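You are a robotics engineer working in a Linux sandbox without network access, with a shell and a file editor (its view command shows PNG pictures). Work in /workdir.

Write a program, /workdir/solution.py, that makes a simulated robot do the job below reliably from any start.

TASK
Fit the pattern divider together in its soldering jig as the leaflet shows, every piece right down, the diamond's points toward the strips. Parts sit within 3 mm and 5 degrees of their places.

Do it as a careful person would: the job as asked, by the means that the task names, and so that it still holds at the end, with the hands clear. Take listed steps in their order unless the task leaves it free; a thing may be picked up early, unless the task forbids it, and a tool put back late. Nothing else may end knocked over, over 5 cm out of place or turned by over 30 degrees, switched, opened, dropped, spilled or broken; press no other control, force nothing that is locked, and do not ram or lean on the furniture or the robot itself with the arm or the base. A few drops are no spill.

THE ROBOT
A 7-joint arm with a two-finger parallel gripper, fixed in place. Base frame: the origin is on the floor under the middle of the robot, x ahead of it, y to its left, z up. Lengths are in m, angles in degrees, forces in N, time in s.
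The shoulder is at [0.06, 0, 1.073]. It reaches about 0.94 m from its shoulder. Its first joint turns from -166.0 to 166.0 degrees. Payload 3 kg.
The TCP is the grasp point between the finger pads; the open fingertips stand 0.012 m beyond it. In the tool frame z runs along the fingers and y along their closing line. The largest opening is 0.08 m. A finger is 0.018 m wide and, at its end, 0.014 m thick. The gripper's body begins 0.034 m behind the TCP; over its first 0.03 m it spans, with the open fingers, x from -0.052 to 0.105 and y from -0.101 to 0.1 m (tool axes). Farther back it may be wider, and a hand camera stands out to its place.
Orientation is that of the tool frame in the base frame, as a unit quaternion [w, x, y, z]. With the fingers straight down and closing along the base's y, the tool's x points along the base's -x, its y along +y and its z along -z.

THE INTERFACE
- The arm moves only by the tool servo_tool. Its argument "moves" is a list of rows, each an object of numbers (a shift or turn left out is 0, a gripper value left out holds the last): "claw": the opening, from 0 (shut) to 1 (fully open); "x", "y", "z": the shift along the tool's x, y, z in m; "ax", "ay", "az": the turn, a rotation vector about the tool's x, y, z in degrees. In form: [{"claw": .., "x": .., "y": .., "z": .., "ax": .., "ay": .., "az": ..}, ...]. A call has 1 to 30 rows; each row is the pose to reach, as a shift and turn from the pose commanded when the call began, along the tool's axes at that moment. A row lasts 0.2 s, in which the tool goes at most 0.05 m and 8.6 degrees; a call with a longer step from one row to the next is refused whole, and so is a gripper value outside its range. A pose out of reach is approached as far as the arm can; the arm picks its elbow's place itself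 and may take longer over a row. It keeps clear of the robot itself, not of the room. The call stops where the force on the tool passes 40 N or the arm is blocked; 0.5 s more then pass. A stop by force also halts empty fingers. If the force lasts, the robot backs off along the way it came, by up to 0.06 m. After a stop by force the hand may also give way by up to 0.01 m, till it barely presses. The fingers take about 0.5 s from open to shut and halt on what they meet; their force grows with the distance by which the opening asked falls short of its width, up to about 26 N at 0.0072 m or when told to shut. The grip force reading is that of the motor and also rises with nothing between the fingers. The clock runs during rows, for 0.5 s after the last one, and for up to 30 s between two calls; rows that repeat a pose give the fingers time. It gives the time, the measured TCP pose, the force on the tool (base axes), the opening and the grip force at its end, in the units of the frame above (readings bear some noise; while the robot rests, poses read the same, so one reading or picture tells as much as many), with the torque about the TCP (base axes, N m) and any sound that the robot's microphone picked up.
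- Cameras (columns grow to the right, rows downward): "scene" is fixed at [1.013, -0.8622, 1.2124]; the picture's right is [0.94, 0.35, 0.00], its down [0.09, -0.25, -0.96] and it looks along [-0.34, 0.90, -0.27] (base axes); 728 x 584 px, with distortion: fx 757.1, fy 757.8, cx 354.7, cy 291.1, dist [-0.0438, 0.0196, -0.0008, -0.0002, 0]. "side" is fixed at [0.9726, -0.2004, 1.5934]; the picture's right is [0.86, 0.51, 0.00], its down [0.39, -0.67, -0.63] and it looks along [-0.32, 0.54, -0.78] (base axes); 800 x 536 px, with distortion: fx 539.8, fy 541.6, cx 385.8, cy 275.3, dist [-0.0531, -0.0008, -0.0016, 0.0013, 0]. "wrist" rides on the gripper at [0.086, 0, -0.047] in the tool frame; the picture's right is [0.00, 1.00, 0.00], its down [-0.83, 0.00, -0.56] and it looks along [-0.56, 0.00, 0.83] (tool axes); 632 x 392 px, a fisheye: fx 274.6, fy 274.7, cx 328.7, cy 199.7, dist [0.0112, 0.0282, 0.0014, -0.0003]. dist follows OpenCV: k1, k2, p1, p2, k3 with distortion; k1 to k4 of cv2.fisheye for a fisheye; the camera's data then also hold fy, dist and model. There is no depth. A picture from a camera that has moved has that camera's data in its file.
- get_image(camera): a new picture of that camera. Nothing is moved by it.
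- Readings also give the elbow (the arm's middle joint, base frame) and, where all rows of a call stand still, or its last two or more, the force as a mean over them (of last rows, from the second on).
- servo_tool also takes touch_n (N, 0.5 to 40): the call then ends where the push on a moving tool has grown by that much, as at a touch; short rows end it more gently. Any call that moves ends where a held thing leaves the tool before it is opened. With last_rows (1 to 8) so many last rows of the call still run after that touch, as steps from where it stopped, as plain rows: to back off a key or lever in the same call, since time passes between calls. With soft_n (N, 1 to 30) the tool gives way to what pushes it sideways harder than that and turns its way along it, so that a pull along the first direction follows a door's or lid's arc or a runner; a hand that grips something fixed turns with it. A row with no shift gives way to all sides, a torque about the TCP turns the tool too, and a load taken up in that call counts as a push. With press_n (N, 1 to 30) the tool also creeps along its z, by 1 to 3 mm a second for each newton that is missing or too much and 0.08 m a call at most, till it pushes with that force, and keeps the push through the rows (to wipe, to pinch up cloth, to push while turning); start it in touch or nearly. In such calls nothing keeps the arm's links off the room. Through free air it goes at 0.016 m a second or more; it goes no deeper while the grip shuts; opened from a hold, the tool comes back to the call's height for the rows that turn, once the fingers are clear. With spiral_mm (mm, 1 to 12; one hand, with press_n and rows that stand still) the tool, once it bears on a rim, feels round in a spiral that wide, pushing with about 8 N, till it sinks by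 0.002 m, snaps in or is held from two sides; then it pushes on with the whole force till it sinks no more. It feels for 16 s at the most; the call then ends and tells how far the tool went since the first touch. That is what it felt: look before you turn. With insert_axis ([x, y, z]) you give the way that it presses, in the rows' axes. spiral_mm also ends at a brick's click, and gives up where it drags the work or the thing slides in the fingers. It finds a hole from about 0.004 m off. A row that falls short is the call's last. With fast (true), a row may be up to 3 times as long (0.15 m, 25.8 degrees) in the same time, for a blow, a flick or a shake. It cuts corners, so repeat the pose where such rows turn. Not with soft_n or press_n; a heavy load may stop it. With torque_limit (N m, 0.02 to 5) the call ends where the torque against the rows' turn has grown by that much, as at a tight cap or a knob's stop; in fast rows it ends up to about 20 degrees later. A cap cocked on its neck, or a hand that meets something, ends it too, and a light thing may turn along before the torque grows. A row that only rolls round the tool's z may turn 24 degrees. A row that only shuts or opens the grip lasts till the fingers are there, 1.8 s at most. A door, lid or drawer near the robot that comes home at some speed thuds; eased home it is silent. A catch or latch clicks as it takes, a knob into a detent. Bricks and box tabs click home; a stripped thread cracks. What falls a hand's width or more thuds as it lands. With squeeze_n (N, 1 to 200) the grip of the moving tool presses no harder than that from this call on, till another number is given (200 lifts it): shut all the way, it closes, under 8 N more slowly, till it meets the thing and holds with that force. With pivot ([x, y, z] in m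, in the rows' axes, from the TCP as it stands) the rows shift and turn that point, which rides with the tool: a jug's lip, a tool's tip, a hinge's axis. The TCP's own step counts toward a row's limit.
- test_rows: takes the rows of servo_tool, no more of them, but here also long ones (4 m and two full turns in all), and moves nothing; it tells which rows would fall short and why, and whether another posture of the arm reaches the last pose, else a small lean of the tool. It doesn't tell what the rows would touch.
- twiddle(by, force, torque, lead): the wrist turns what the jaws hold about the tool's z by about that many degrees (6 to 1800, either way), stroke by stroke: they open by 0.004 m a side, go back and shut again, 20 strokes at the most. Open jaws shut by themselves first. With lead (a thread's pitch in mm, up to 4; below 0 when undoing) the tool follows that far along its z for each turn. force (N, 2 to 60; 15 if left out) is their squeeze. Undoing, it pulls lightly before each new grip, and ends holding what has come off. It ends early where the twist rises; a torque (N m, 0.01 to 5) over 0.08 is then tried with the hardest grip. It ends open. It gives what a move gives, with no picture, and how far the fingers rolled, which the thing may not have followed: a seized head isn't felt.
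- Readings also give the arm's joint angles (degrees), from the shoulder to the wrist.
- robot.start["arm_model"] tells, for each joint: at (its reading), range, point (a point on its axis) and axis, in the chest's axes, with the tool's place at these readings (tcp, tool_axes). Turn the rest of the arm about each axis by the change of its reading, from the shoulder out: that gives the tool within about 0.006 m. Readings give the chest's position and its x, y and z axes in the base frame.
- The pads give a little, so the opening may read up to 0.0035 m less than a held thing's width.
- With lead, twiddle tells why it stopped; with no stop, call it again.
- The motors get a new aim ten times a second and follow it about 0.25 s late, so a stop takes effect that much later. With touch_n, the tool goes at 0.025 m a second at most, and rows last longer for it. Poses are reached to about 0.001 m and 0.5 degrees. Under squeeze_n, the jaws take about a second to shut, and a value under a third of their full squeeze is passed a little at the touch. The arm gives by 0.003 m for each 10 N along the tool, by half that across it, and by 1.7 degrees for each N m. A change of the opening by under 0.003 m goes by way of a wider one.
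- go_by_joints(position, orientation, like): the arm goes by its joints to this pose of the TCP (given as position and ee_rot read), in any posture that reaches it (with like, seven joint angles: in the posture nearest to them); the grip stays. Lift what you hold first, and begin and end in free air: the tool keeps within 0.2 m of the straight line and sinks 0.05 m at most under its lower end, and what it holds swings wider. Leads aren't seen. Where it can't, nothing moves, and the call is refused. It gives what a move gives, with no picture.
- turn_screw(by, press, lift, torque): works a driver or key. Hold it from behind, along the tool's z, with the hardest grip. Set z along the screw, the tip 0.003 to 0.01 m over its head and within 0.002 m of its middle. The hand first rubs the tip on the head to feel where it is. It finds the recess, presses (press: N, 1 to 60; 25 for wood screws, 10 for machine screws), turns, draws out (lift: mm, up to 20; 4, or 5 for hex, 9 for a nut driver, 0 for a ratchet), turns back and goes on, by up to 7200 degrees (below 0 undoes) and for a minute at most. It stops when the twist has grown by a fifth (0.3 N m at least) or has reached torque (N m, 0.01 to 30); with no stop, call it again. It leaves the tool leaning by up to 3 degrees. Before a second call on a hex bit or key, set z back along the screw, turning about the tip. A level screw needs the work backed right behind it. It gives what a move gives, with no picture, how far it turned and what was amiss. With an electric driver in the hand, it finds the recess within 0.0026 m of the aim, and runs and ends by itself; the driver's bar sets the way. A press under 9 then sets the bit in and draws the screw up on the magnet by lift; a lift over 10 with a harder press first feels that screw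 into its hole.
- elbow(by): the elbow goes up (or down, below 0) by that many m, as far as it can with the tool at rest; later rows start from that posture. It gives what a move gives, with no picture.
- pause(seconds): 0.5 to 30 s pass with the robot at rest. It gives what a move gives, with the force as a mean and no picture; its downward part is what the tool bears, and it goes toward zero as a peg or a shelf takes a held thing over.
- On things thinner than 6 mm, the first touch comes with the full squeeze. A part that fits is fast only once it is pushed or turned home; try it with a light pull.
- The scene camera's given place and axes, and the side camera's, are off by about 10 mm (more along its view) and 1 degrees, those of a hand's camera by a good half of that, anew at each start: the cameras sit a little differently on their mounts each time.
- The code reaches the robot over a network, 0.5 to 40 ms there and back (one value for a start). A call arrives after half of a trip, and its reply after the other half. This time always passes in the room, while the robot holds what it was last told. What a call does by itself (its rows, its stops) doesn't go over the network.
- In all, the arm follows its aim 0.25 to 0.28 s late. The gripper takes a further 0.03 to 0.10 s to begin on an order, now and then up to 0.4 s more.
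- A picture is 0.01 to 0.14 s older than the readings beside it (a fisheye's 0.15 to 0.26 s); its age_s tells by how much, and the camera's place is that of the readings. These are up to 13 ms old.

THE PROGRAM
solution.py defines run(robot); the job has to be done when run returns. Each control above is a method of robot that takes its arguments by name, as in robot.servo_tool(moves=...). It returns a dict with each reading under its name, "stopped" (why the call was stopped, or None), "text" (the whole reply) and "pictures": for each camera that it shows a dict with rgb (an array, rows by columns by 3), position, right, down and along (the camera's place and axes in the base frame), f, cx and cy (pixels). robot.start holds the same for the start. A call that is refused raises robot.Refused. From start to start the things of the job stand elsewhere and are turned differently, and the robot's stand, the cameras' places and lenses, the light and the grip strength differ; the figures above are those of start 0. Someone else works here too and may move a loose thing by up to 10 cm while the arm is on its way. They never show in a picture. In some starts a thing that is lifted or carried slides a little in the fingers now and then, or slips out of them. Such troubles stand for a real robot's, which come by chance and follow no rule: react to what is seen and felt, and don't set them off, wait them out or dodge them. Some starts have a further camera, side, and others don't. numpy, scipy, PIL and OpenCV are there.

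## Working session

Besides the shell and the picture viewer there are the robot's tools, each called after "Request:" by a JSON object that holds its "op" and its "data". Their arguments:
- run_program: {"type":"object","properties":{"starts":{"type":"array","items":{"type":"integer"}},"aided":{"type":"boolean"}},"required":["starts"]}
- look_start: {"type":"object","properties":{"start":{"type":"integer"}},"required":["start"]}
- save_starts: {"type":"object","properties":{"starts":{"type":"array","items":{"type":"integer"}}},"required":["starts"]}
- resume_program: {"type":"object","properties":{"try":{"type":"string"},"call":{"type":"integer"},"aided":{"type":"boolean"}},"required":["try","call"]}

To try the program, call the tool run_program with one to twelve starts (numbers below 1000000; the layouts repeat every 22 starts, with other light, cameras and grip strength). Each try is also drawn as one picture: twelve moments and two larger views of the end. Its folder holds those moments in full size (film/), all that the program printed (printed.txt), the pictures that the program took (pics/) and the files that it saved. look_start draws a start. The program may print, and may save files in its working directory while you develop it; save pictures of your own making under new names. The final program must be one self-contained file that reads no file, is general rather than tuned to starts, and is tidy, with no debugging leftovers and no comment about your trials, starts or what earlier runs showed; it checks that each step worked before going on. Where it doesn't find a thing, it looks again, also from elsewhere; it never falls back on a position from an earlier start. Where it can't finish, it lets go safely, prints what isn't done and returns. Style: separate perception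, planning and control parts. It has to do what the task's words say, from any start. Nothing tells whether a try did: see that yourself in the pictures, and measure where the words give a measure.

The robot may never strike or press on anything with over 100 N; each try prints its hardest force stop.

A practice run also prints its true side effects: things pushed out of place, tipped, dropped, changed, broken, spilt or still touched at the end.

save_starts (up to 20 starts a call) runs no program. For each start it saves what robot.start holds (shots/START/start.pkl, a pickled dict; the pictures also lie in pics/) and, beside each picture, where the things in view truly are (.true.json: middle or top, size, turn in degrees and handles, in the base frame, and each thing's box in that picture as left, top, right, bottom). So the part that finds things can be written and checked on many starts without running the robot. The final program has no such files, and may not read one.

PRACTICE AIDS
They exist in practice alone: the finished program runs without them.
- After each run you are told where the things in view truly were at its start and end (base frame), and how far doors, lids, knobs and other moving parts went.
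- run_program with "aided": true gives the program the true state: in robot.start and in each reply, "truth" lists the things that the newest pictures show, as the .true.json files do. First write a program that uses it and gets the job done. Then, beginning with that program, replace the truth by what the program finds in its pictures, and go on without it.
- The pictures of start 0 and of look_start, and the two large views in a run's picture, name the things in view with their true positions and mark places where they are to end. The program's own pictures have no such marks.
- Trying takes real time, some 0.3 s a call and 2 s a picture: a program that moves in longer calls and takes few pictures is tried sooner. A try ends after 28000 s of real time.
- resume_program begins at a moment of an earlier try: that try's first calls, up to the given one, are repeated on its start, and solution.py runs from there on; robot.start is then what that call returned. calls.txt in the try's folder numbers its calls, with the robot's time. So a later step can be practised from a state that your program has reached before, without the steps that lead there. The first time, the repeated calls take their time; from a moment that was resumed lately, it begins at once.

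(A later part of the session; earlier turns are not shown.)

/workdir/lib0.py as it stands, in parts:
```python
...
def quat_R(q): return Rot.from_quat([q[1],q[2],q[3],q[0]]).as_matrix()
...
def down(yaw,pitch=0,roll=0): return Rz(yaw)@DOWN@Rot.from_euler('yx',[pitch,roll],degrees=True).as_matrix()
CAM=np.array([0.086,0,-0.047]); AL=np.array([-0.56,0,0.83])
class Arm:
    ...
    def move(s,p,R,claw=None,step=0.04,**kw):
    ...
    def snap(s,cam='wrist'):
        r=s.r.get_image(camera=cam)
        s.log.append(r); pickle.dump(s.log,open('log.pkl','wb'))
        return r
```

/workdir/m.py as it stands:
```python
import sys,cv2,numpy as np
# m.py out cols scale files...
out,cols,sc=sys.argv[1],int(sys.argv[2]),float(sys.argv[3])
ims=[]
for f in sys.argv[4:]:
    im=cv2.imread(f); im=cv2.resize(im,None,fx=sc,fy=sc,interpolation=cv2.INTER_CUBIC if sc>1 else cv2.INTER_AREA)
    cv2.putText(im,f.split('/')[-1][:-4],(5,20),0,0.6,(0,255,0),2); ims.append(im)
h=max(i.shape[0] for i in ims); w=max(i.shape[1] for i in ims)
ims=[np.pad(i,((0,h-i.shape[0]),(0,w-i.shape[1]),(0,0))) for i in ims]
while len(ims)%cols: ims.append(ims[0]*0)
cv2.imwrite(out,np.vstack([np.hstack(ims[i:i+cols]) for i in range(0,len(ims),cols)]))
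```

View /workdir/v/a.png

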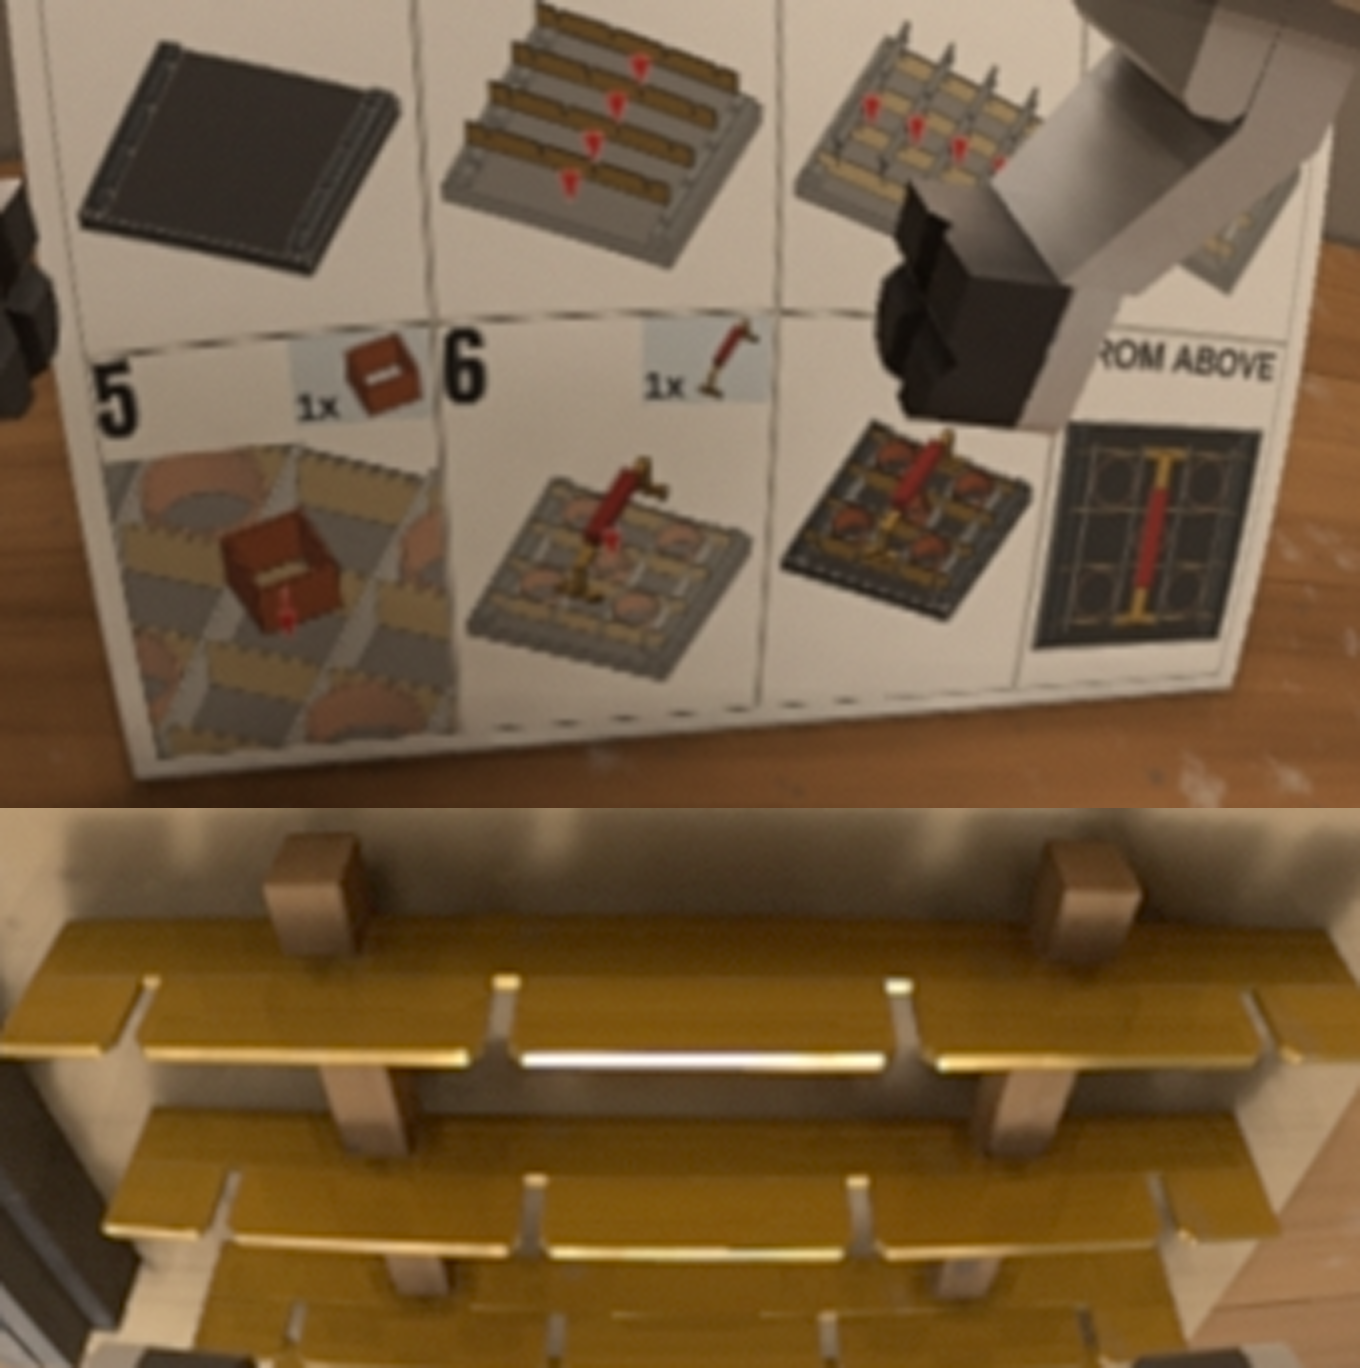

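View /workdir/v/b.png

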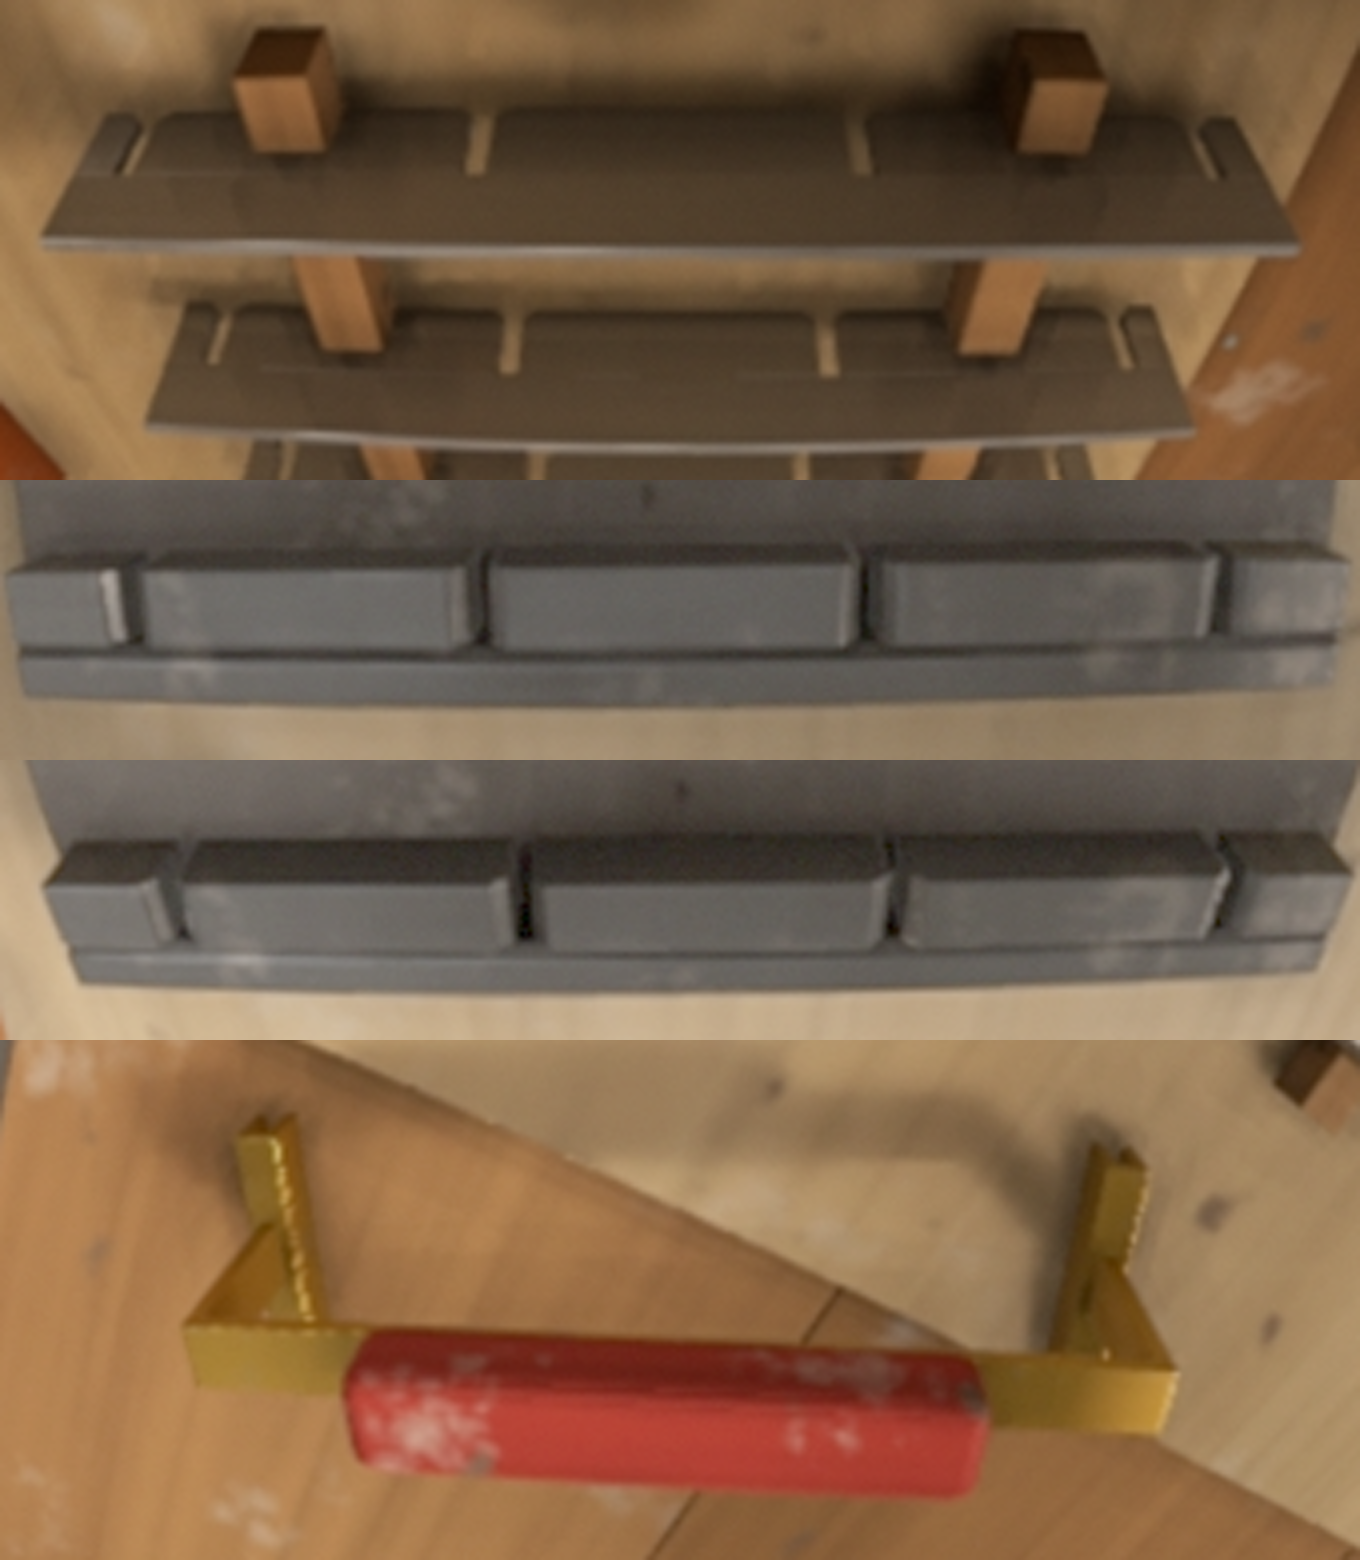

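Request:
{"op": "look_start", "data": {"start": 16}}

```text
time_s: 0.0
position: [0.3914, 0.2869, 1.0525]
ee_rot: [0.0, 0.0, 1.0, 0.0]
ft_force: [0.0, 1.4, -0.7]
moment: [0.01, 0.0, 0.02]
grip_width: 0.0797
gripper_force: 0.1
joint angles: [39.0, -17.6, 1.9, 140.5, 0.7, 57.1, 40.4]
elbow: [0.0427, -0.0082, 1.4009]
chest position: [0.0, -0.0002, 1.0731]
chest axes: [[1.0, 0.0, 0.0], [0.0, 1.0, 0.0], [0.0, 0.0, 1.0]]
pictures: runs/004_start16/pics/000_scene.png, runs/004_start16/pics/000_wrist.png, runs/004_start16/pics/000_side.png
```

```bash
cd /workdir; cat lib0.py > solution.py; cat >> solution.py <<'E'
def run(robot):
    a=Arm(robot)
    def look(target,dist,yaw,pitch=0,roll=0,claw=None):
        R=down(yaw,pitch,roll); p=np.array(target)-R@(CAM+AL*dist)
        a.move(p,R,claw=claw)
        for i in range(2):
            a.last=robot.pause(seconds=0.5); print('   ',np.round((a.p-p)*1000,1),np.round(Rot.from_matrix(R@a.R.T).as_rotvec(degrees=True),2),a.last['ft_force'],a.last['moment'])
        r=a.snap(); r['state']=a.last
        pickle.dump(a.log,open('log.pkl','wb'))
    J=np.array([0.614,0.395,0.77])
    look(J,0.34,45,20)
    print(a.last['text'])
    look(J,0.30,0,10,10)
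    look(J,0.30,90,20,-10)
    look(J,0.25,135,20)
    look(J,0.25,200,20)
    look(J,0.25,45,0)
    look(J,0.25,-45,10)
    C=J+[-0.064,0.064,0.01]
    look(C,0.12,-45,20)
    look(C,0.12,-45,0)
    look(C,0.12,45,20)
    look(C,0.12,135,0)
    look([0.459,0.558,0.765],0.14,45,-10)
    look([0.788,0.315,0.765],0.14,-45,-10)
    look([0.742,0.141,0.77],0.125,-30,20)
    look([0.596,0.183,0.77],0.125,0,20)
    look([0.83,0.0,0.76],0.16,-18,0)
    print(robot.test_rows(moves=[dict(x=-0.1,z=0.02)]))
    look([0.6,0.2,0.80],0.2,0,0,claw=0.5)
    look([0.6,0.2,0.80],0.2,0,0,claw=0.2)
    look([0.6,0.2,0.80],0.2,0,0,claw=0.0)
    print(a.last['text'])
    a.snap('scene');a.snap('side')
E
```

```text
(no output)
```

Request:
{"op": "run_program", "data": {"starts": [0]}}

```text
start 0: the program ran to its end; ended at 83 s after 79 calls; force stops 0; side effects: none; picture: runs/005_start0/film.png
truly, at the start (base frame, m): soldering jig middle [0.614, 0.395, 0.765], turned 136.0 degrees; long brass strip middle [0.548, 0.647, 0.762], turned -45.0 degrees; tinned cross strip middle [0.788, 0.315, 0.762], turned 45.0 degrees; copper ring middle [0.277, 0.505, 0.76], turned -54.0 degrees; long brass strip middle [0.518, 0.617, 0.762], turned -45.0 degrees; tinned cross strip middle [0.818, 0.285, 0.762], turned 45.0 degrees; copper ring middle [0.337, 0.43, 0.758], turned -25.0 degrees; long brass strip middle [0.489, 0.588, 0.762], turned -45.0 degrees; tinned cross strip middle [0.848, 0.255, 0.762], turned 45.0 degrees; copper ring middle [0.409, 0.352, 0.757], turned 54.0 degrees; long brass strip middle [0.459, 0.558, 0.762], turned -45.0 degrees; tinned cross strip middle [0.878, 0.226, 0.762], turned 45.0 degrees; copper ring middle [0.596, 0.183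, 0.76], turned -167.0 degrees; copper diamond middle [0.742, 0.141, 0.762], turned -37.0 degrees; bridge handle middle [0.85, 0.064, 0.776], turned 162.0 degrees; divider board middle [0.636, 0.382, 0.75], turned -45.0 degrees
truly, at the end (base frame, m): soldering jig middle [0.614, 0.395, 0.765], turned 136.0 degrees; long brass strip middle [0.548, 0.647, 0.762], turned -45.0 degrees; tinned cross strip middle [0.788, 0.315, 0.762], turned 45.0 degrees; copper ring middle [0.277, 0.505, 0.76], turned -54.0 degrees; long brass strip middle [0.518, 0.617, 0.762], turned -45.0 degrees; tinned cross strip middle [0.818, 0.285, 0.762], turned 45.0 degrees; copper ring middle [0.337, 0.43, 0.758], turned -25.0 degrees; long brass strip middle [0.489, 0.588, 0.762], turned -45.0 degrees; tinned cross strip middle [0.848, 0.255, 0.762], turned 45.0 degrees; copper ring middle [0.409, 0.352, 0.757], turned 54.0 degrees; long brass strip middle [0.459, 0.558, 0.762], turned -45.0 degrees; tinned cross strip middle [0.878, 0.226, 0.762], turned 45.0 degrees; copper ring middle [0.596, 0.183, 0.76], turned -167.0 degrees; copper diamond middle [0.742, 0.141, 0.762], turned -37.0 degrees; bridge handle middle [0.85, 0.064, 0.776], turned 162.0 degrees; divider board middle [0.636, 0.382, 0.75], turned -45.0 degrees
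  0.02 -0.  ] [0.3, -0.5, 0.3] [0.0, 0.01, -0.02]
    [-1.7 -3.3 -0.3] [ 0.09  0.02 -0.  ] [-0.5, -0.2, 0.1] [-0.01, -0.01, -0.02]
move [0.7718 0.1238 0.8179] err mm [-3.5  3.5 -2.3] [-0.25  0.03 -0.05] None [5.7, 61.0, 2.3, 58.8, 10.4, 76.5, 33.2] []
    [-3.3  3.7 -1.5] [-0.2   0.13  0.06] [0.1, 0.0, -0.2] [-0.01, 0.01, -0.01]
    [-3.3  3.7 -1.5] [-0.2   0.13  0.06] [0.4, -0.3, 0.0] [0.01, -0.03, -0.02]
move [0.6304 0.183  0.8179] err mm [1.4 0.6 2.3] [-0.15  0.19 -0.21] None [11.1, 38.9, 6.0, 98.2, 2.0, 62.1, 15.0] []
    [1.5 0.5 2.4] [-0.11  0.08  0.02] [0.7, 0.0, 0.3] [0.0, -0.03, 0.03]
    [1.4 0.5 2.3] [-0.11  0.08  0.02] [1.4, 0.1, 0.6] [-0.01, 0.03, -0.02]
move [0.8266 0.0011 0.8458] err mm [-2.3  1.1  0.6] [ 0.34 -0.05 -0.05] None [1.8, 55.2, -2.4, 66.6, 1.9, 58.3, 17.3] []
    [-2.2  1.1  0.9] [ 0.34 -0.05 -0.05] [-0.4, 0.1, 0.1] [0.01, -0.02, -0.04]
    [-2.2  1.1  0.8] [ 0.34 -0.05 -0.05] [-0.3, 0.6, -0.4] [-0.02, 0.03, -0.01]
{'stopped': None, 'text': 'would fall short: row 1 (row 1: the arm is stretched; short by 0.059 m and 0.0 degrees; no clear posture reaches the last pose from here)', 'would fall short': 'row 1 (row 1: the arm is stretched; short by 0.059 m and 0.0 degrees; no clear posture reaches the last pose from here)', 'pictures': {}}
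move [0.574 0.2   0.919] err mm [ 4.6 -6.8  0.5] [-0.11  0.34  0.  ] None [15.6, 12.9, 4.9, 126.3, -1.7, 40.6, 21.6] []
    [ 4.  -6.6  0.2] [-0.11  0.34  0.  ] [0.1, -0.3, 0.7] [-0.01, 0.0, -0.02]
    [ 4.  -6.6  0.2] [-0.11  0.34  0.  ] [0.6, -0.5, 0.3] [-0.01, -0.03, -0.01]
move [0.574 0.2   0.919] err mm [0.5 1.4 0.1] [ 0.11 -0.23 -0.11] None [16.2, 13.0, 5.2, 126.1, -1.9, 41.2, 22.6] []
    [0.5 1.3 0. ] [ 0.11 -0.23  0.  ] [-0.1, 1.1, -0.5] [0.0, 0.02, -0.02]
    [0.5 1.3 0. ] [ 0.11 -0.23  0.  ] [-0.4, 0.2, -0.1] [0.05, 0.02, 0.01]
move [0.574 0.2   0.919] err mm [0.5 1.3 0. ] [ 0.11 -0.23  0.  ] None [16.2, 13.0, 5.2, 126.1, -1.8, 41.2, 22.6] []
    [0.5 1.3 0. ] [ 0.11 -0.23  0.  ] [0.2, -0.4, -0.8] [-0.02, 0.01, 0.03]
    [0.5 1.3 0. ] [ 0.11 -0.23  0.  ] [0.5, 0.5, 0.0] [-0.02, -0.03, -0.01]
time_s: 82.6
position: [0.5745, 0.2013, 0.919]
ee_rot: [-0.002, 0.0, 1.0, -0.001]
ft_force: [0.5, 0.5, 0.0]
mean force: [-0.13, 0.12, 0.02]
moment: [-0.02, -0.03, -0.01]
grip_width: 0.0001
gripper_force: 20.4
joint angles: [16.2, 13.0, 5.2, 126.1, -1.8, 41.2, 22.6]
elbow: [0.2031, 0.0495, 1.3621]
chest position: [-0.0001, 0.0001, 1.0729]
chest axes: [[1.0, 0.0, 0.0], [0.0, 1.0, 0.0], [0.0, 0.0, 1.0]]
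```

```bash
cd /workdir; grep -A2 '^move' runs/005_start0/printed.txt | cut -c1-110 | grep -v '^--' | awk 'NR%3!=0' | head -30; python3 - <<'E'
import pickle,numpy as np
from lib0 import *
L=pickle.load(open('runs/005_start0/log.pkl','rb'))
for r in L[:19:3]:
    p=r['pictures']['wrist']; s=r['state']; R=quat_R(s['ee_rot'])
    Rc=np.array([p['right'],p['down'],p['along']]).T
    print(np.round(R.T@(p['position']-s['position'])*1000,2), np.round(Rot.from_matrix(R.T@Rc).as_rotvec(degrees=True),2), p['f'],p['cx'],p['age_s'], p['right'])
E
python3 m.py v/a.png 3 0.9 $(ls runs/005_start0/pics/*wrist.png | tail -15)
```

```text
move [0.6015 0.3825 1.0267] err mm [-1.4  0.1  0.1] [ 0.16  0.37 -0.07] None [26.9, 37.9, 14.2, 68.3, -10.8, 9
    [-1.8  0.4 -0.2] [0.11 0.23 0.06] [-0.5, 0.4, -0.8] [0.03, 0.01, -0.01]
move [0.5683 0.432  0.9799] err mm [ 1.4  1.  -0.3] [-0.09 -0.02  0.06] None [34.3, 35.5, 8.5, 78.9, -5.6, 80.
    [ 1.7  0.9 -0.3] [-0.1  -0.03 -0.06] [0.6, 0.3, 0.0] [0.05, 0.01, 0.03]
move [0.6518 0.387  0.9846] err mm [-0.2 -0.9  1.4] [ 0.12 -0.41 -0.15] None [28.2, 53.3, 16.8, 48.6, -22.4, 1
    [-0.  -1.1  1.2] [-0.04 -0.37  0.1 ] [-0.4, 0.4, 0.8] [0.01, 0.0, 0.02]
move [0.6111 0.3979 0.9393] err mm [ 1.  -0.3 -1.5] [-0.03  0.32 -0.14] None [21.4, 32.4, 22.0, 95.9, -38.3, 5
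    [ 1.2 -0.4 -1.3] [-0.17  0.26 -0.15] [-0.3, -1.1, -0.2] [-0.01, -0.01, -0.01]
move [0.6101 0.3936 0.9393] err mm [-1.   0.   0.4] [ 0.24  0.17 -0.08] None [2.6, 28.7, 35.1, 110.8, -41.6, 3
    [-0.8  0.  -0.1] [0.2  0.15 0.16] [-0.8, 0.6, -0.9] [-0.03, 0.02, 0.01]
move [0.5758 0.3568 0.9305] err mm [-1.3  0.8  0.5] [-0.02 -0.26  0.08] None [19.3, 23.6, 16.6, 109.0, -8.5, 4
    [-1.1  1.   0.6] [ 0.09 -0.21 -0.03] [1.1, -0.2, -0.1] [0.01, 0.01, -0.01]
move [0.5961 0.4129 0.9374] err mm [ 0.6 -1.6 -0.9] [-0.02 -0.18  0.09] None [30.2, 31.3, 5.9, 94.4, 8.4, 56.5
    [ 0.3 -1.4 -0.6] [ 0.01 -0.06 -0.16] [0.7, 0.4, -0.4] [-0.03, -0.02, -0.02]
move [0.5752 0.4338 0.823 ] err mm [2.8 0.4 1.7] [-0.11  0.23 -0.06] None [27.0, 43.0, 10.8, 93.8, 16.7, 48.2,
    [ 2.  -0.1  1.1] [-0.11  0.23 -0.06] [0.5, -0.4, 0.5] [-0.01, 0.0, -0.01]
move [0.5633 0.4457 0.8326] err mm [ 0.3  0.5 -1.3] [-0.18 -0.42  0.28] None [42.1, 39.4, -0.6, 97.8, 1.1, 43.
    [ 0.4  0.5 -1.4] [-0.18 -0.42  0.18] [-0.3, 0.4, -1.3] [-0.01, -0.01, 0.02]
move [0.5752 0.4842 0.823 ] err mm [-1.5  0.9  1.8] [0.2  0.02 0.07] None [35.7, 62.0, 14.3, 56.2, -12.9, 83.4
    [-1.3  0.8  0.7] [0.2  0.02 0.07] [0.3, -0.4, -0.5] [0.01, 0.01, 0.02]
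move [0.5367 0.4723 0.8326] err mm [-1.2  0.1  0.2] [ 0.03  0.36 -0.33] None [16.7, 44.4, 32.2, 97.7, -31.2, 4
    [-1.2 -0.1 -0.2] [ 0.03  0.36 -0.08] [-0.3, -0.6, -0.4] [-0.05, 0.01, -0.01]
move [0.4558 0.5548 0.8345] err mm [ 2.7 -0.6  0.4] [-0.12 -0.24  0.14] None [41.6, 38.5, 13.3, 103.6, -18.4, 
    [ 2.6 -0.7  0.1] [-0.06 -0.33 -0.12] [-0.1, 0.5, -0.3] [0.03, -0.01, 0.0]
move [0.7848 0.3182 0.8345] err mm [-2.  -2.5 -0.5] [ 0.09 -0.22  0.22] None [31.3, 61.1, -10.1, 59.5, -0.8, 5
    [-1.7 -3.3 -0.3] [ 0.09  0.02 -0.  ] [0.3, -0.5, 0.3] [0.0, 0.01, -0.02]
move [0.7718 0.1238 0.8179] err mm [-3.5  3.5 -2.3] [-0.25  0.03 -0.05] None [5.7, 61.0, 2.3, 58.8, 10.4, 76.5
    [-3.3  3.7 -1.5] [-0.2   0.13  0.06] [0.1, 0.0, -0.2] [-0.01, 0.01, -0.01]
move [0.6304 0.183  0.8179] err mm [1.4 0.6 2.3] [-0.15  0.19 -0.21] None [11.1, 38.9, 6.0, 98.2, 2.0, 62.1, 1
    [1.5 0.5 2.4] [-0.11  0.08  0.02] [0.7, 0.0, 0.3] [0.0, -0.03, 0.03]
[ 86.54  -0.38 -47.03] [-26.86 -26.95  87.1 ] 274.6 328.7 0.215 [-0.7058  0.7084 -0.0052]
[ 85.79   1.05 -47.35] [-26.62 -26.85  87.18] 274.6 328.7 0.221 [-0.7062 -0.708  -0.0079]
[ 85.55  -0.96 -47.62] [-26.86 -26.61  87.17] 274.6 328.7 0.205 [0.7059 0.7083 0.0022]
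[ 8.702e+01 -7.000e-02 -4.735e+01] [-26.8  -26.96  87.1 ] 274.6 328.7 0.228 [-0.7057  0.7085 -0.0045]
[ 85.56  -0.94 -47.51] [-26.82 -26.84  87.11] 274.6 328.7 0.221 [ 7.076e-01  7.066e-01 -7.000e-04]
[ 86.07  -1.16 -47.57] [-26.94 -26.8   87.09] 274.6 328.7 0.214 [ 0.3081  0.9513 -0.0043]
[ 86.19  -0.9  -47.45] [-26.91 -26.85  87.08] 274.6 328.7 0.217 [ 3.0e-04  1.0e+00 -1.3e-03]
```

View /workdir/v/a.png

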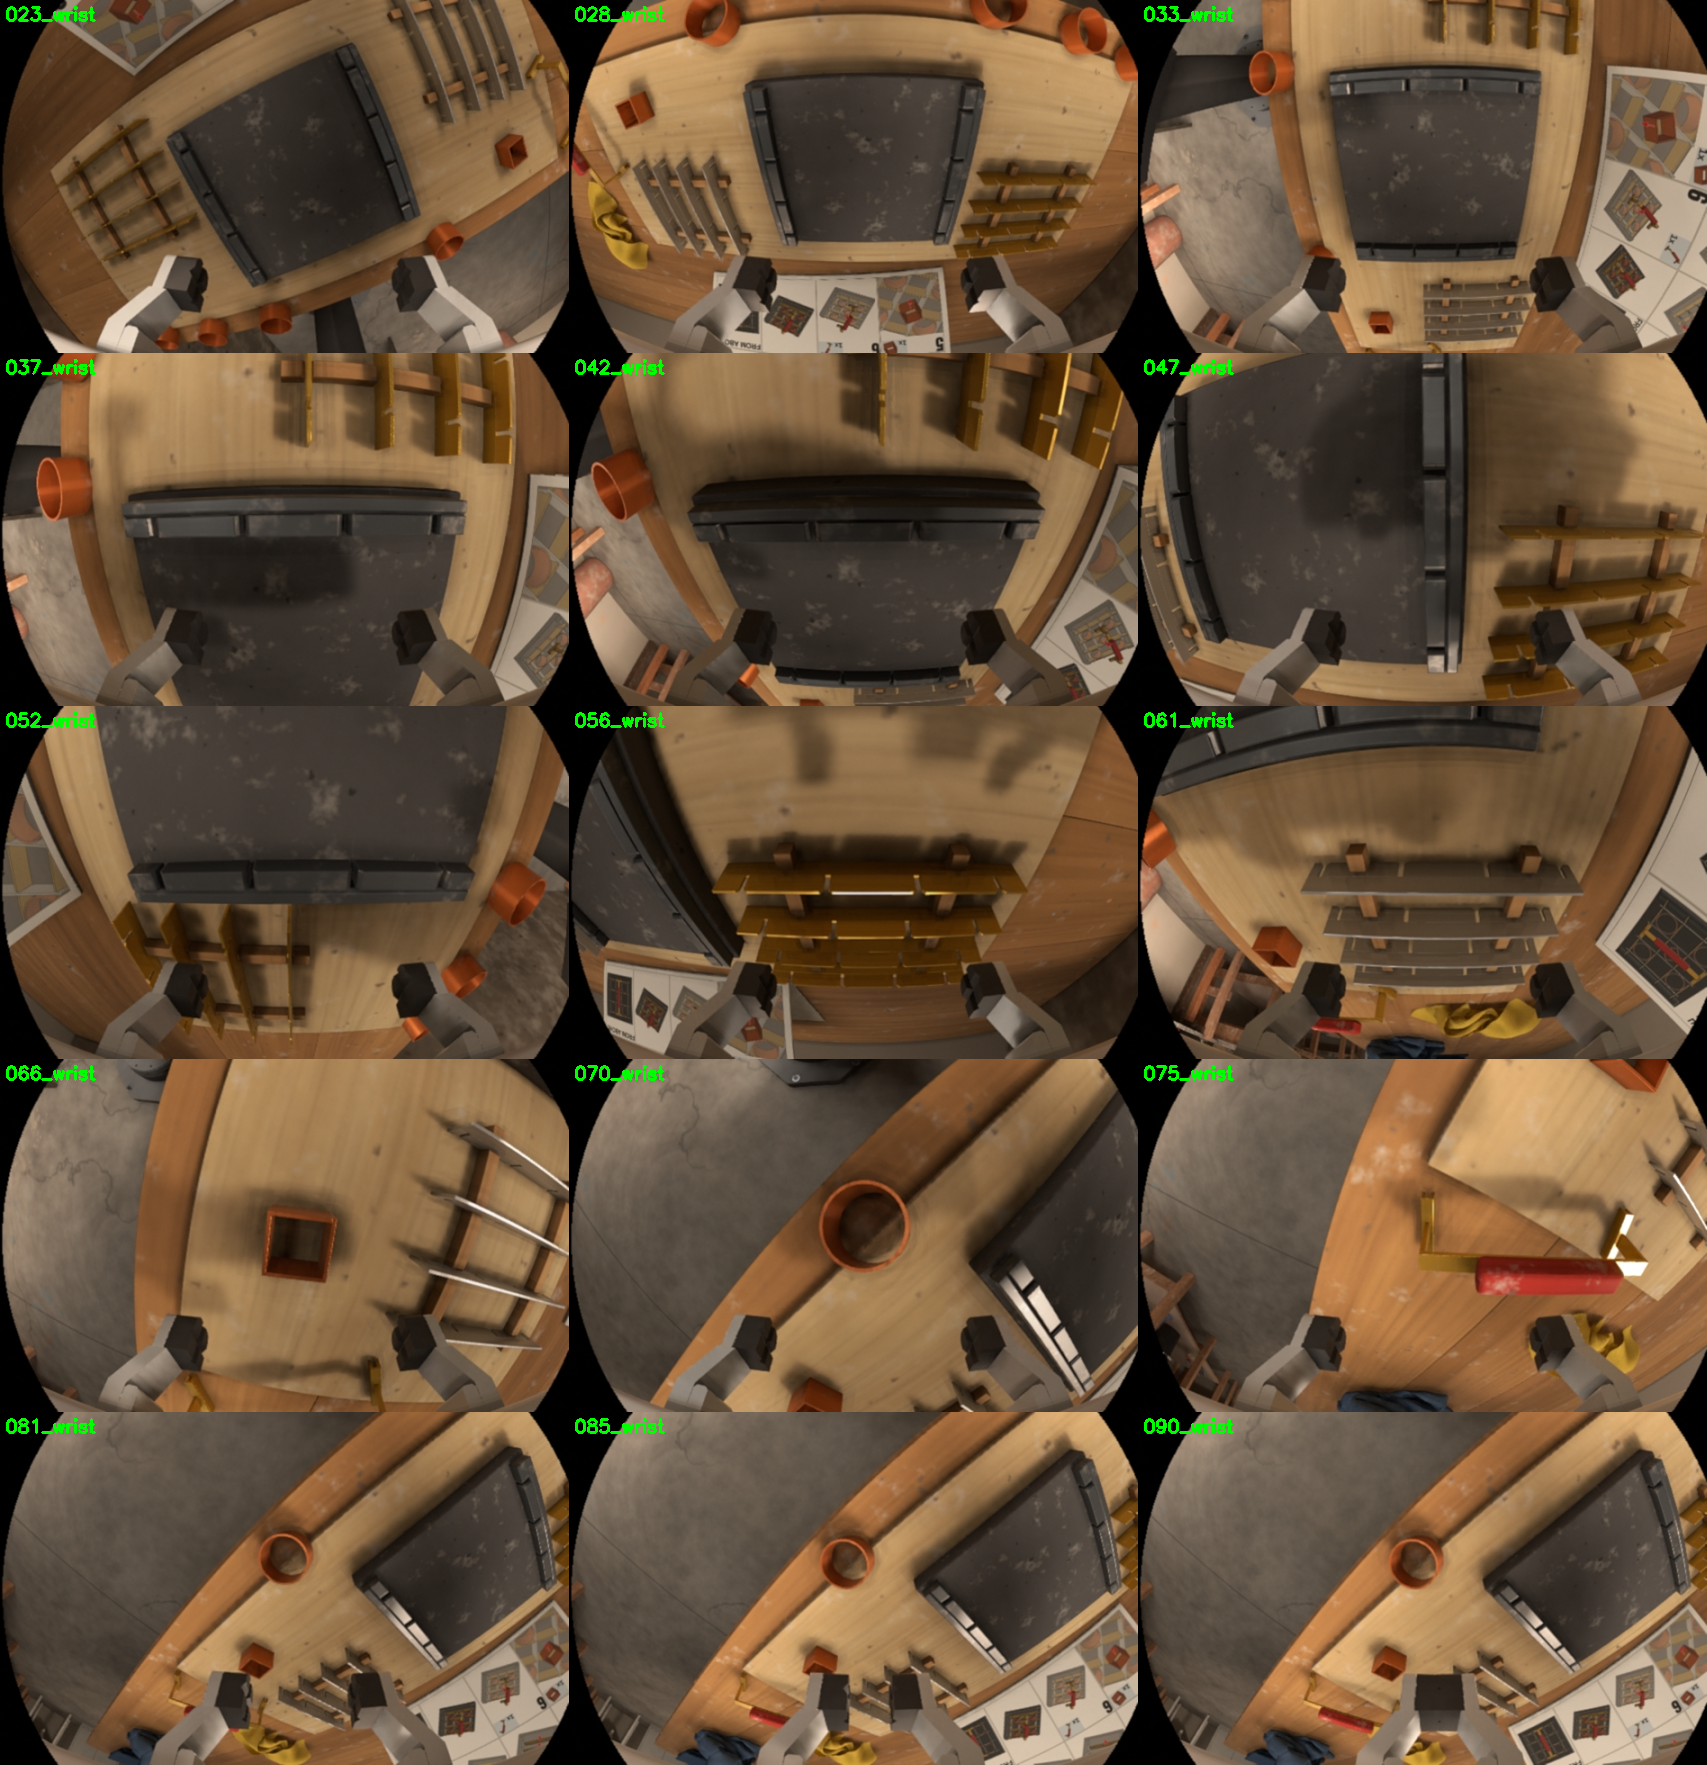

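```bash
cd /workdir; cat > ba.py <<'E'
import pickle,sys,numpy as np,cv2
from lib0 import *
from scipy.optimize import least_squares
def unproj(p,uv):
    K=np.array([[p['f'],0,p['cx']],[0,p['fy'],p['cy']],[0,0,1]])
    m=(uv-[p['cx'],p['cy']])/[p['f'],p['fy']]; td=np.linalg.norm(m,axis=1); t=td.copy(); k=p['dist']
    for i in range(10): t=td/(1+k[0]*t**2+k[1]*t**4+k[2]*t**6+k[3]*t**8)
    return np.c_[m/np.maximum(td,1e-9)[:,None]*np.sin(t)[:,None],np.cos(t)]
def proj(p,X):
    r=np.hypot(X[...,0],X[...,1]); t=np.arctan2(r,X[...,2]); k=p['dist']
    td=t*(1+k[0]*t**2+k[1]*t**4+k[2]*t**6+k[3]*t**8)/np.maximum(r,1e-9)
    return np.stack([p['f']*td*X[...,0]+p['cx'],p['fy']*td*X[...,1]+p['cy']],-1)
def pose(p,h=np.zeros(6)):
    R=np.array([p['right'],p['down'],p['along']]).T
    return R@Rot.from_rotvec(h[3:]).as_matrix(), p['position']+R@h[:3]
def ortho(p,h,O,U,V,w,hh):
    R,c=pose(p,h); u,v=np.meshgrid(np.arange(w),np.arange(hh))
    X=O+u[...,None]*U+v[...,None]*V
    m=proj(p,(X-c)@R).astype('f4')
    return cv2.remap(p['rgb'],m[...,0],m[...,1],cv2.INTER_CUBIC),m
def calibrate(P):
    sift=cv2.SIFT_create(contrastThreshold=0.008); F=[]
    for p in P:
        O=np.array([0.2,-0.1,0.76]); s=0.0007
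        im,m=ortho(p,np.zeros(6),O,np.array([s,0,0]),np.array([0,s,0]),1150,1250)
        mask=((m[...,0]>50)&(m[...,0]<590)&(m[...,1]>6)&(m[...,1]<275)).astype('u1')
        k,d=sift.detectAndCompute(cv2.cvtColor(im,cv2.COLOR_RGB2GRAY),mask)
        xy=np.array([a.pt for a in k],'f4')-0.25
        uv=cv2.remap(m,xy[:,:1].copy(),xy[:,1:].copy(),cv2.INTER_LINEAR)[:,0]
        F.append((xy,unproj(p,uv.astype(float)),d,np.array([a.size for a in k])))
    M=[]
    for i in range(len(P)):
        for j in range(i):
            ms=cv2.BFMatcher().knnMatch(F[i][2],F[j][2],k=2)
            for a,b in ms:
                if a.distance<0.7*b.distance and np.linalg.norm(F[i][0][a.queryIdx]-F[j][0][a.trainIdx])<35 and F[i][3][a.queryIdx]<10:
                    M.append((i,j,*F[i][1][a.queryIdx],*F[j][1][a.trainIdx]))
    M=np.array(M); I,J=M[:,0].astype(int),M[:,1].astype(int)
    def res(h,ret=False):
        RC=[pose(p,h[:6]+(h[6+6*i:12+6*i] if len(h)>6 else 0)) for i,p in enumerate(P)]; R=np.array([a for a,b in RC]); C=np.array([b for a,b in RC])
        a=np.einsum('nij,nj->ni',R[I],M[:,2:5]); b=np.einsum('nij,nj->ni',R[J],M[:,5:8])
        n=np.cross(a,b); B=C[J]-C[I]; nn=np.linalg.norm(n,axis=1)
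        ta=np.einsum('ni,ni->n',np.cross(B,b),n)/nn**2; tb=np.einsum('ni,ni->n',np.cross(B,a),n)/nn**2
        if ret: return C[I]+a*ta[:,None],nn
        r=np.einsum('ni,ni->n',B,n)/np.sqrt(np.sum(np.cross(B,a)**2,1)+np.sum(np.cross(B,b)**2,1))*274
        return r
    h=np.zeros(6)
    for fs in (3,1,0.3): o=least_squares(res,h,loss='cauchy',f_scale=fs,x_scale=1e-3); h=o.x
    r=res(h); print(len(M),'median px',np.median(abs(r)),'h',np.round(h[:3]*1000,2),np.round(np.degrees(h[3:]),3))
    print([round(np.median(abs(r[(I==i)|(J==i)])),2) for i in range(len(P))])
    X,nn=res(h,True); g=(abs(r)<0.4)&(nn>0.4)
    hist,e=np.histogram(X[g,2],np.arange(0.73,0.79,0.0005)); print([(round(a+0.00025,4),b) for a,b in zip(e.tolist(),hist.tolist()) if b>len(X)/200])
    return h
if __name__=='__main__':
    L=pickle.load(open('runs/005_start0/log.pkl','rb'))
    P=[r['pictures']['wrist'] for r in L[:17]]
    h=calibrate(P); np.save('h0.npy',h)
    calibrate(P[:7]); calibrate(P[7:])
    # reading vs camera
    S=[r['state'] for r in L[:17]]
    def f(x):
        o=[]
        for p,s in zip(P,S):
            R=quat_R(s['ee_rot']); Rc,c=pose(p)
            o+=list((c-s['position']-R@x[:3]-x[3:6])*1000)+list(Rot.from_matrix((Rot.from_rotvec(x[6:9]).as_matrix()@R@Rot.from_rotvec(x[9:12]).as_matrix()).T@Rc).as_rotvec(degrees=True))
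        return np.array(o)
    o=least_squares(f,np.r_[CAM,0,0,0,0,0,0,np.radians([-26.8,-26.8,87.1])]); print(np.round(o.x[:6]*1000,2),np.round(np.degrees(o.x[6:]),3),o.fun.reshape(-1,6).std(0))
    print(Rot.from_rotvec(o.x[9:]).as_matrix().round(4))
E
python3 ba.py
```

```text
4720 median px 0.12993686212583924 h [-1.97  1.66  2.63] [ 0.008  0.086 -0.367]
[np.float64(0.14), np.float64(0.11), np.float64(0.12), np.float64(0.12), np.float64(0.14), np.float64(0.13), np.float64(0.12), np.float64(0.24), np.float64(0.12), np.float64(0.14), np.float64(0.19), np.float64(0.14), np.float64(0.22), np.float64(0.14), np.float64(0.1), np.float64(0.12), np.float64(0.14)]
[(0.7397, 28), (0.7487, 89), (0.7492, 107), (0.7497, 41), (0.7682, 111), (0.7687, 596), (0.7692, 1018), (0.7697, 389), (0.7702, 37)]
2721 median px 0.11260635692107537 h [-2.09  1.83  3.48] [ 0.061  0.12  -0.584]
[np.float64(0.12), np.float64(0.11), np.float64(0.12), np.float64(0.1), np.float64(0.12), np.float64(0.12), np.float64(0.11)]
[(0.7482, 24), (0.7487, 43), (0.7492, 29), (0.7677, 18), (0.7682, 182), (0.7687, 625), (0.7692, 236), (0.7697, 39)]
294 median px 0.13713695244385998 h [-1.97  1.65  2.6 ] [ 0.013  0.068 -0.378]
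[np.float64(0.21), np.float64(0.12), np.float64(0.17), np.float64(0.12), np.float64(0.14), np.float64(0.3), np.float64(0.18), np.float64(0.12), np.float64(0.08), np.float64(0.09)]
[(0.7402, 2), (0.7407, 2), (0.7412, 2), (0.7487, 2), (0.7492, 10), (0.7497, 9), (0.7692, 92), (0.7697, 56), (0.7702, 6), (0.7817, 3)]
[ 8.577e+01  1.000e-02 -4.744e+01 -5.600e-01 -7.900e-01 -2.000e-02] [ 4.8000e-02 -8.3000e-02 -5.0000e-02 -2.6784e+01 -2.6814e+01  8.7063e+01] [0.15041045 0.11952327 0.14060929 0.05638128 0.04377442 0.03327104]
[[ 1.000e-04 -8.269e-01 -5.623e-01]
 [ 1.000e+00  3.000e-04 -3.000e-04]
 [ 4.000e-04 -5.623e-01  8.269e-01]]
```

```bash
cd /workdir; cat > meas.py <<'E'
from ba import *
L=pickle.load(open('runs/005_start0/log.pkl','rb')); P=[r['pictures']['wrist'] for r in L[:20]]; h=np.load('h0.npy')
def view(p,O,U,V,ur,vr,s=8,g=1.0,tick=5):
    O,U,V=map(np.array,(O,U,V))
    im,_=ortho(p,h,O+U*ur[0]/1000+V*vr[0]/1000,U/s/1000,V/s/1000,int((ur[1]-ur[0])*s),int((vr[1]-vr[0])*s))
    im=np.ascontiguousarray((255*(im[...,::-1]/255.)**g).astype('u1'))
    for u in range(-200,200):
        x=int((u-ur[0])*s)
        cv2.line(im,(x,0),(x,10 if u%5==0 else 4),(0,255,0),1)
        if u%10==0: cv2.putText(im,str(u),(x-10,24),0,0.4,(0,255,255),1)
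        y=int((u-vr[0])*s)
        cv2.line(im,(0,y),(10 if u%5==0 else 4,y),(0,255,0),1)
        if u%10==0: cv2.putText(im,str(u),(12,y+4),0,0.4,(0,255,255),1)
    return im
def stack(ims):
    w=max(i.shape[1] for i in ims); return np.vstack([np.pad(i,((0,4),(0,w-i.shape[1]),(0,0))) for i in ims])
def ax(y): y=np.radians(y); return np.array([np.cos(y),np.sin(y),0])
Z=np.array([0,0,1.])
if __name__=='__main__':
    a=view(P[11],np.array([0.459,0.558,0.775])-ax(45)*0.001,ax(135),-Z,(-100,100),(-6,30),g=.7)
    b=view(P[12],np.array([0.788,0.315,0.775])-ax(-45)*0.001,ax(45),-Z,(-100,100),(-6,30))
    c=view(P[7],[0.614,0.395,0.781],ax(46),ax(136),(-105,105),(72,114),g=.5)
    d=view(P[9],[0.614,0.395,0.781],ax(46),ax(136),(-105,105),(72,114),g=.5)
    e=view(P[10],np.array([0.614,0.395,0.781])+ax(136)*0.083,ax(46),-Z,(-105,105),(-8,18),g=.5)
    cv2.imwrite('v/a.png',stack([a,b,c,d,e]))
E
python3 meas.py
```

```text
Traceback (most recent call last):
  File "/workdir/meas.py", line 2, in <module>
    L=pickle.load(open('runs/005_start0/log.pkl','rb')); P=[r['pictures']['wrist'] for r in L[:20]]; h=np.load('h0.npy')
                                                            ~~~~~~~~~~~~~^^^^^^^^^
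KeyError: 'wrist'
```

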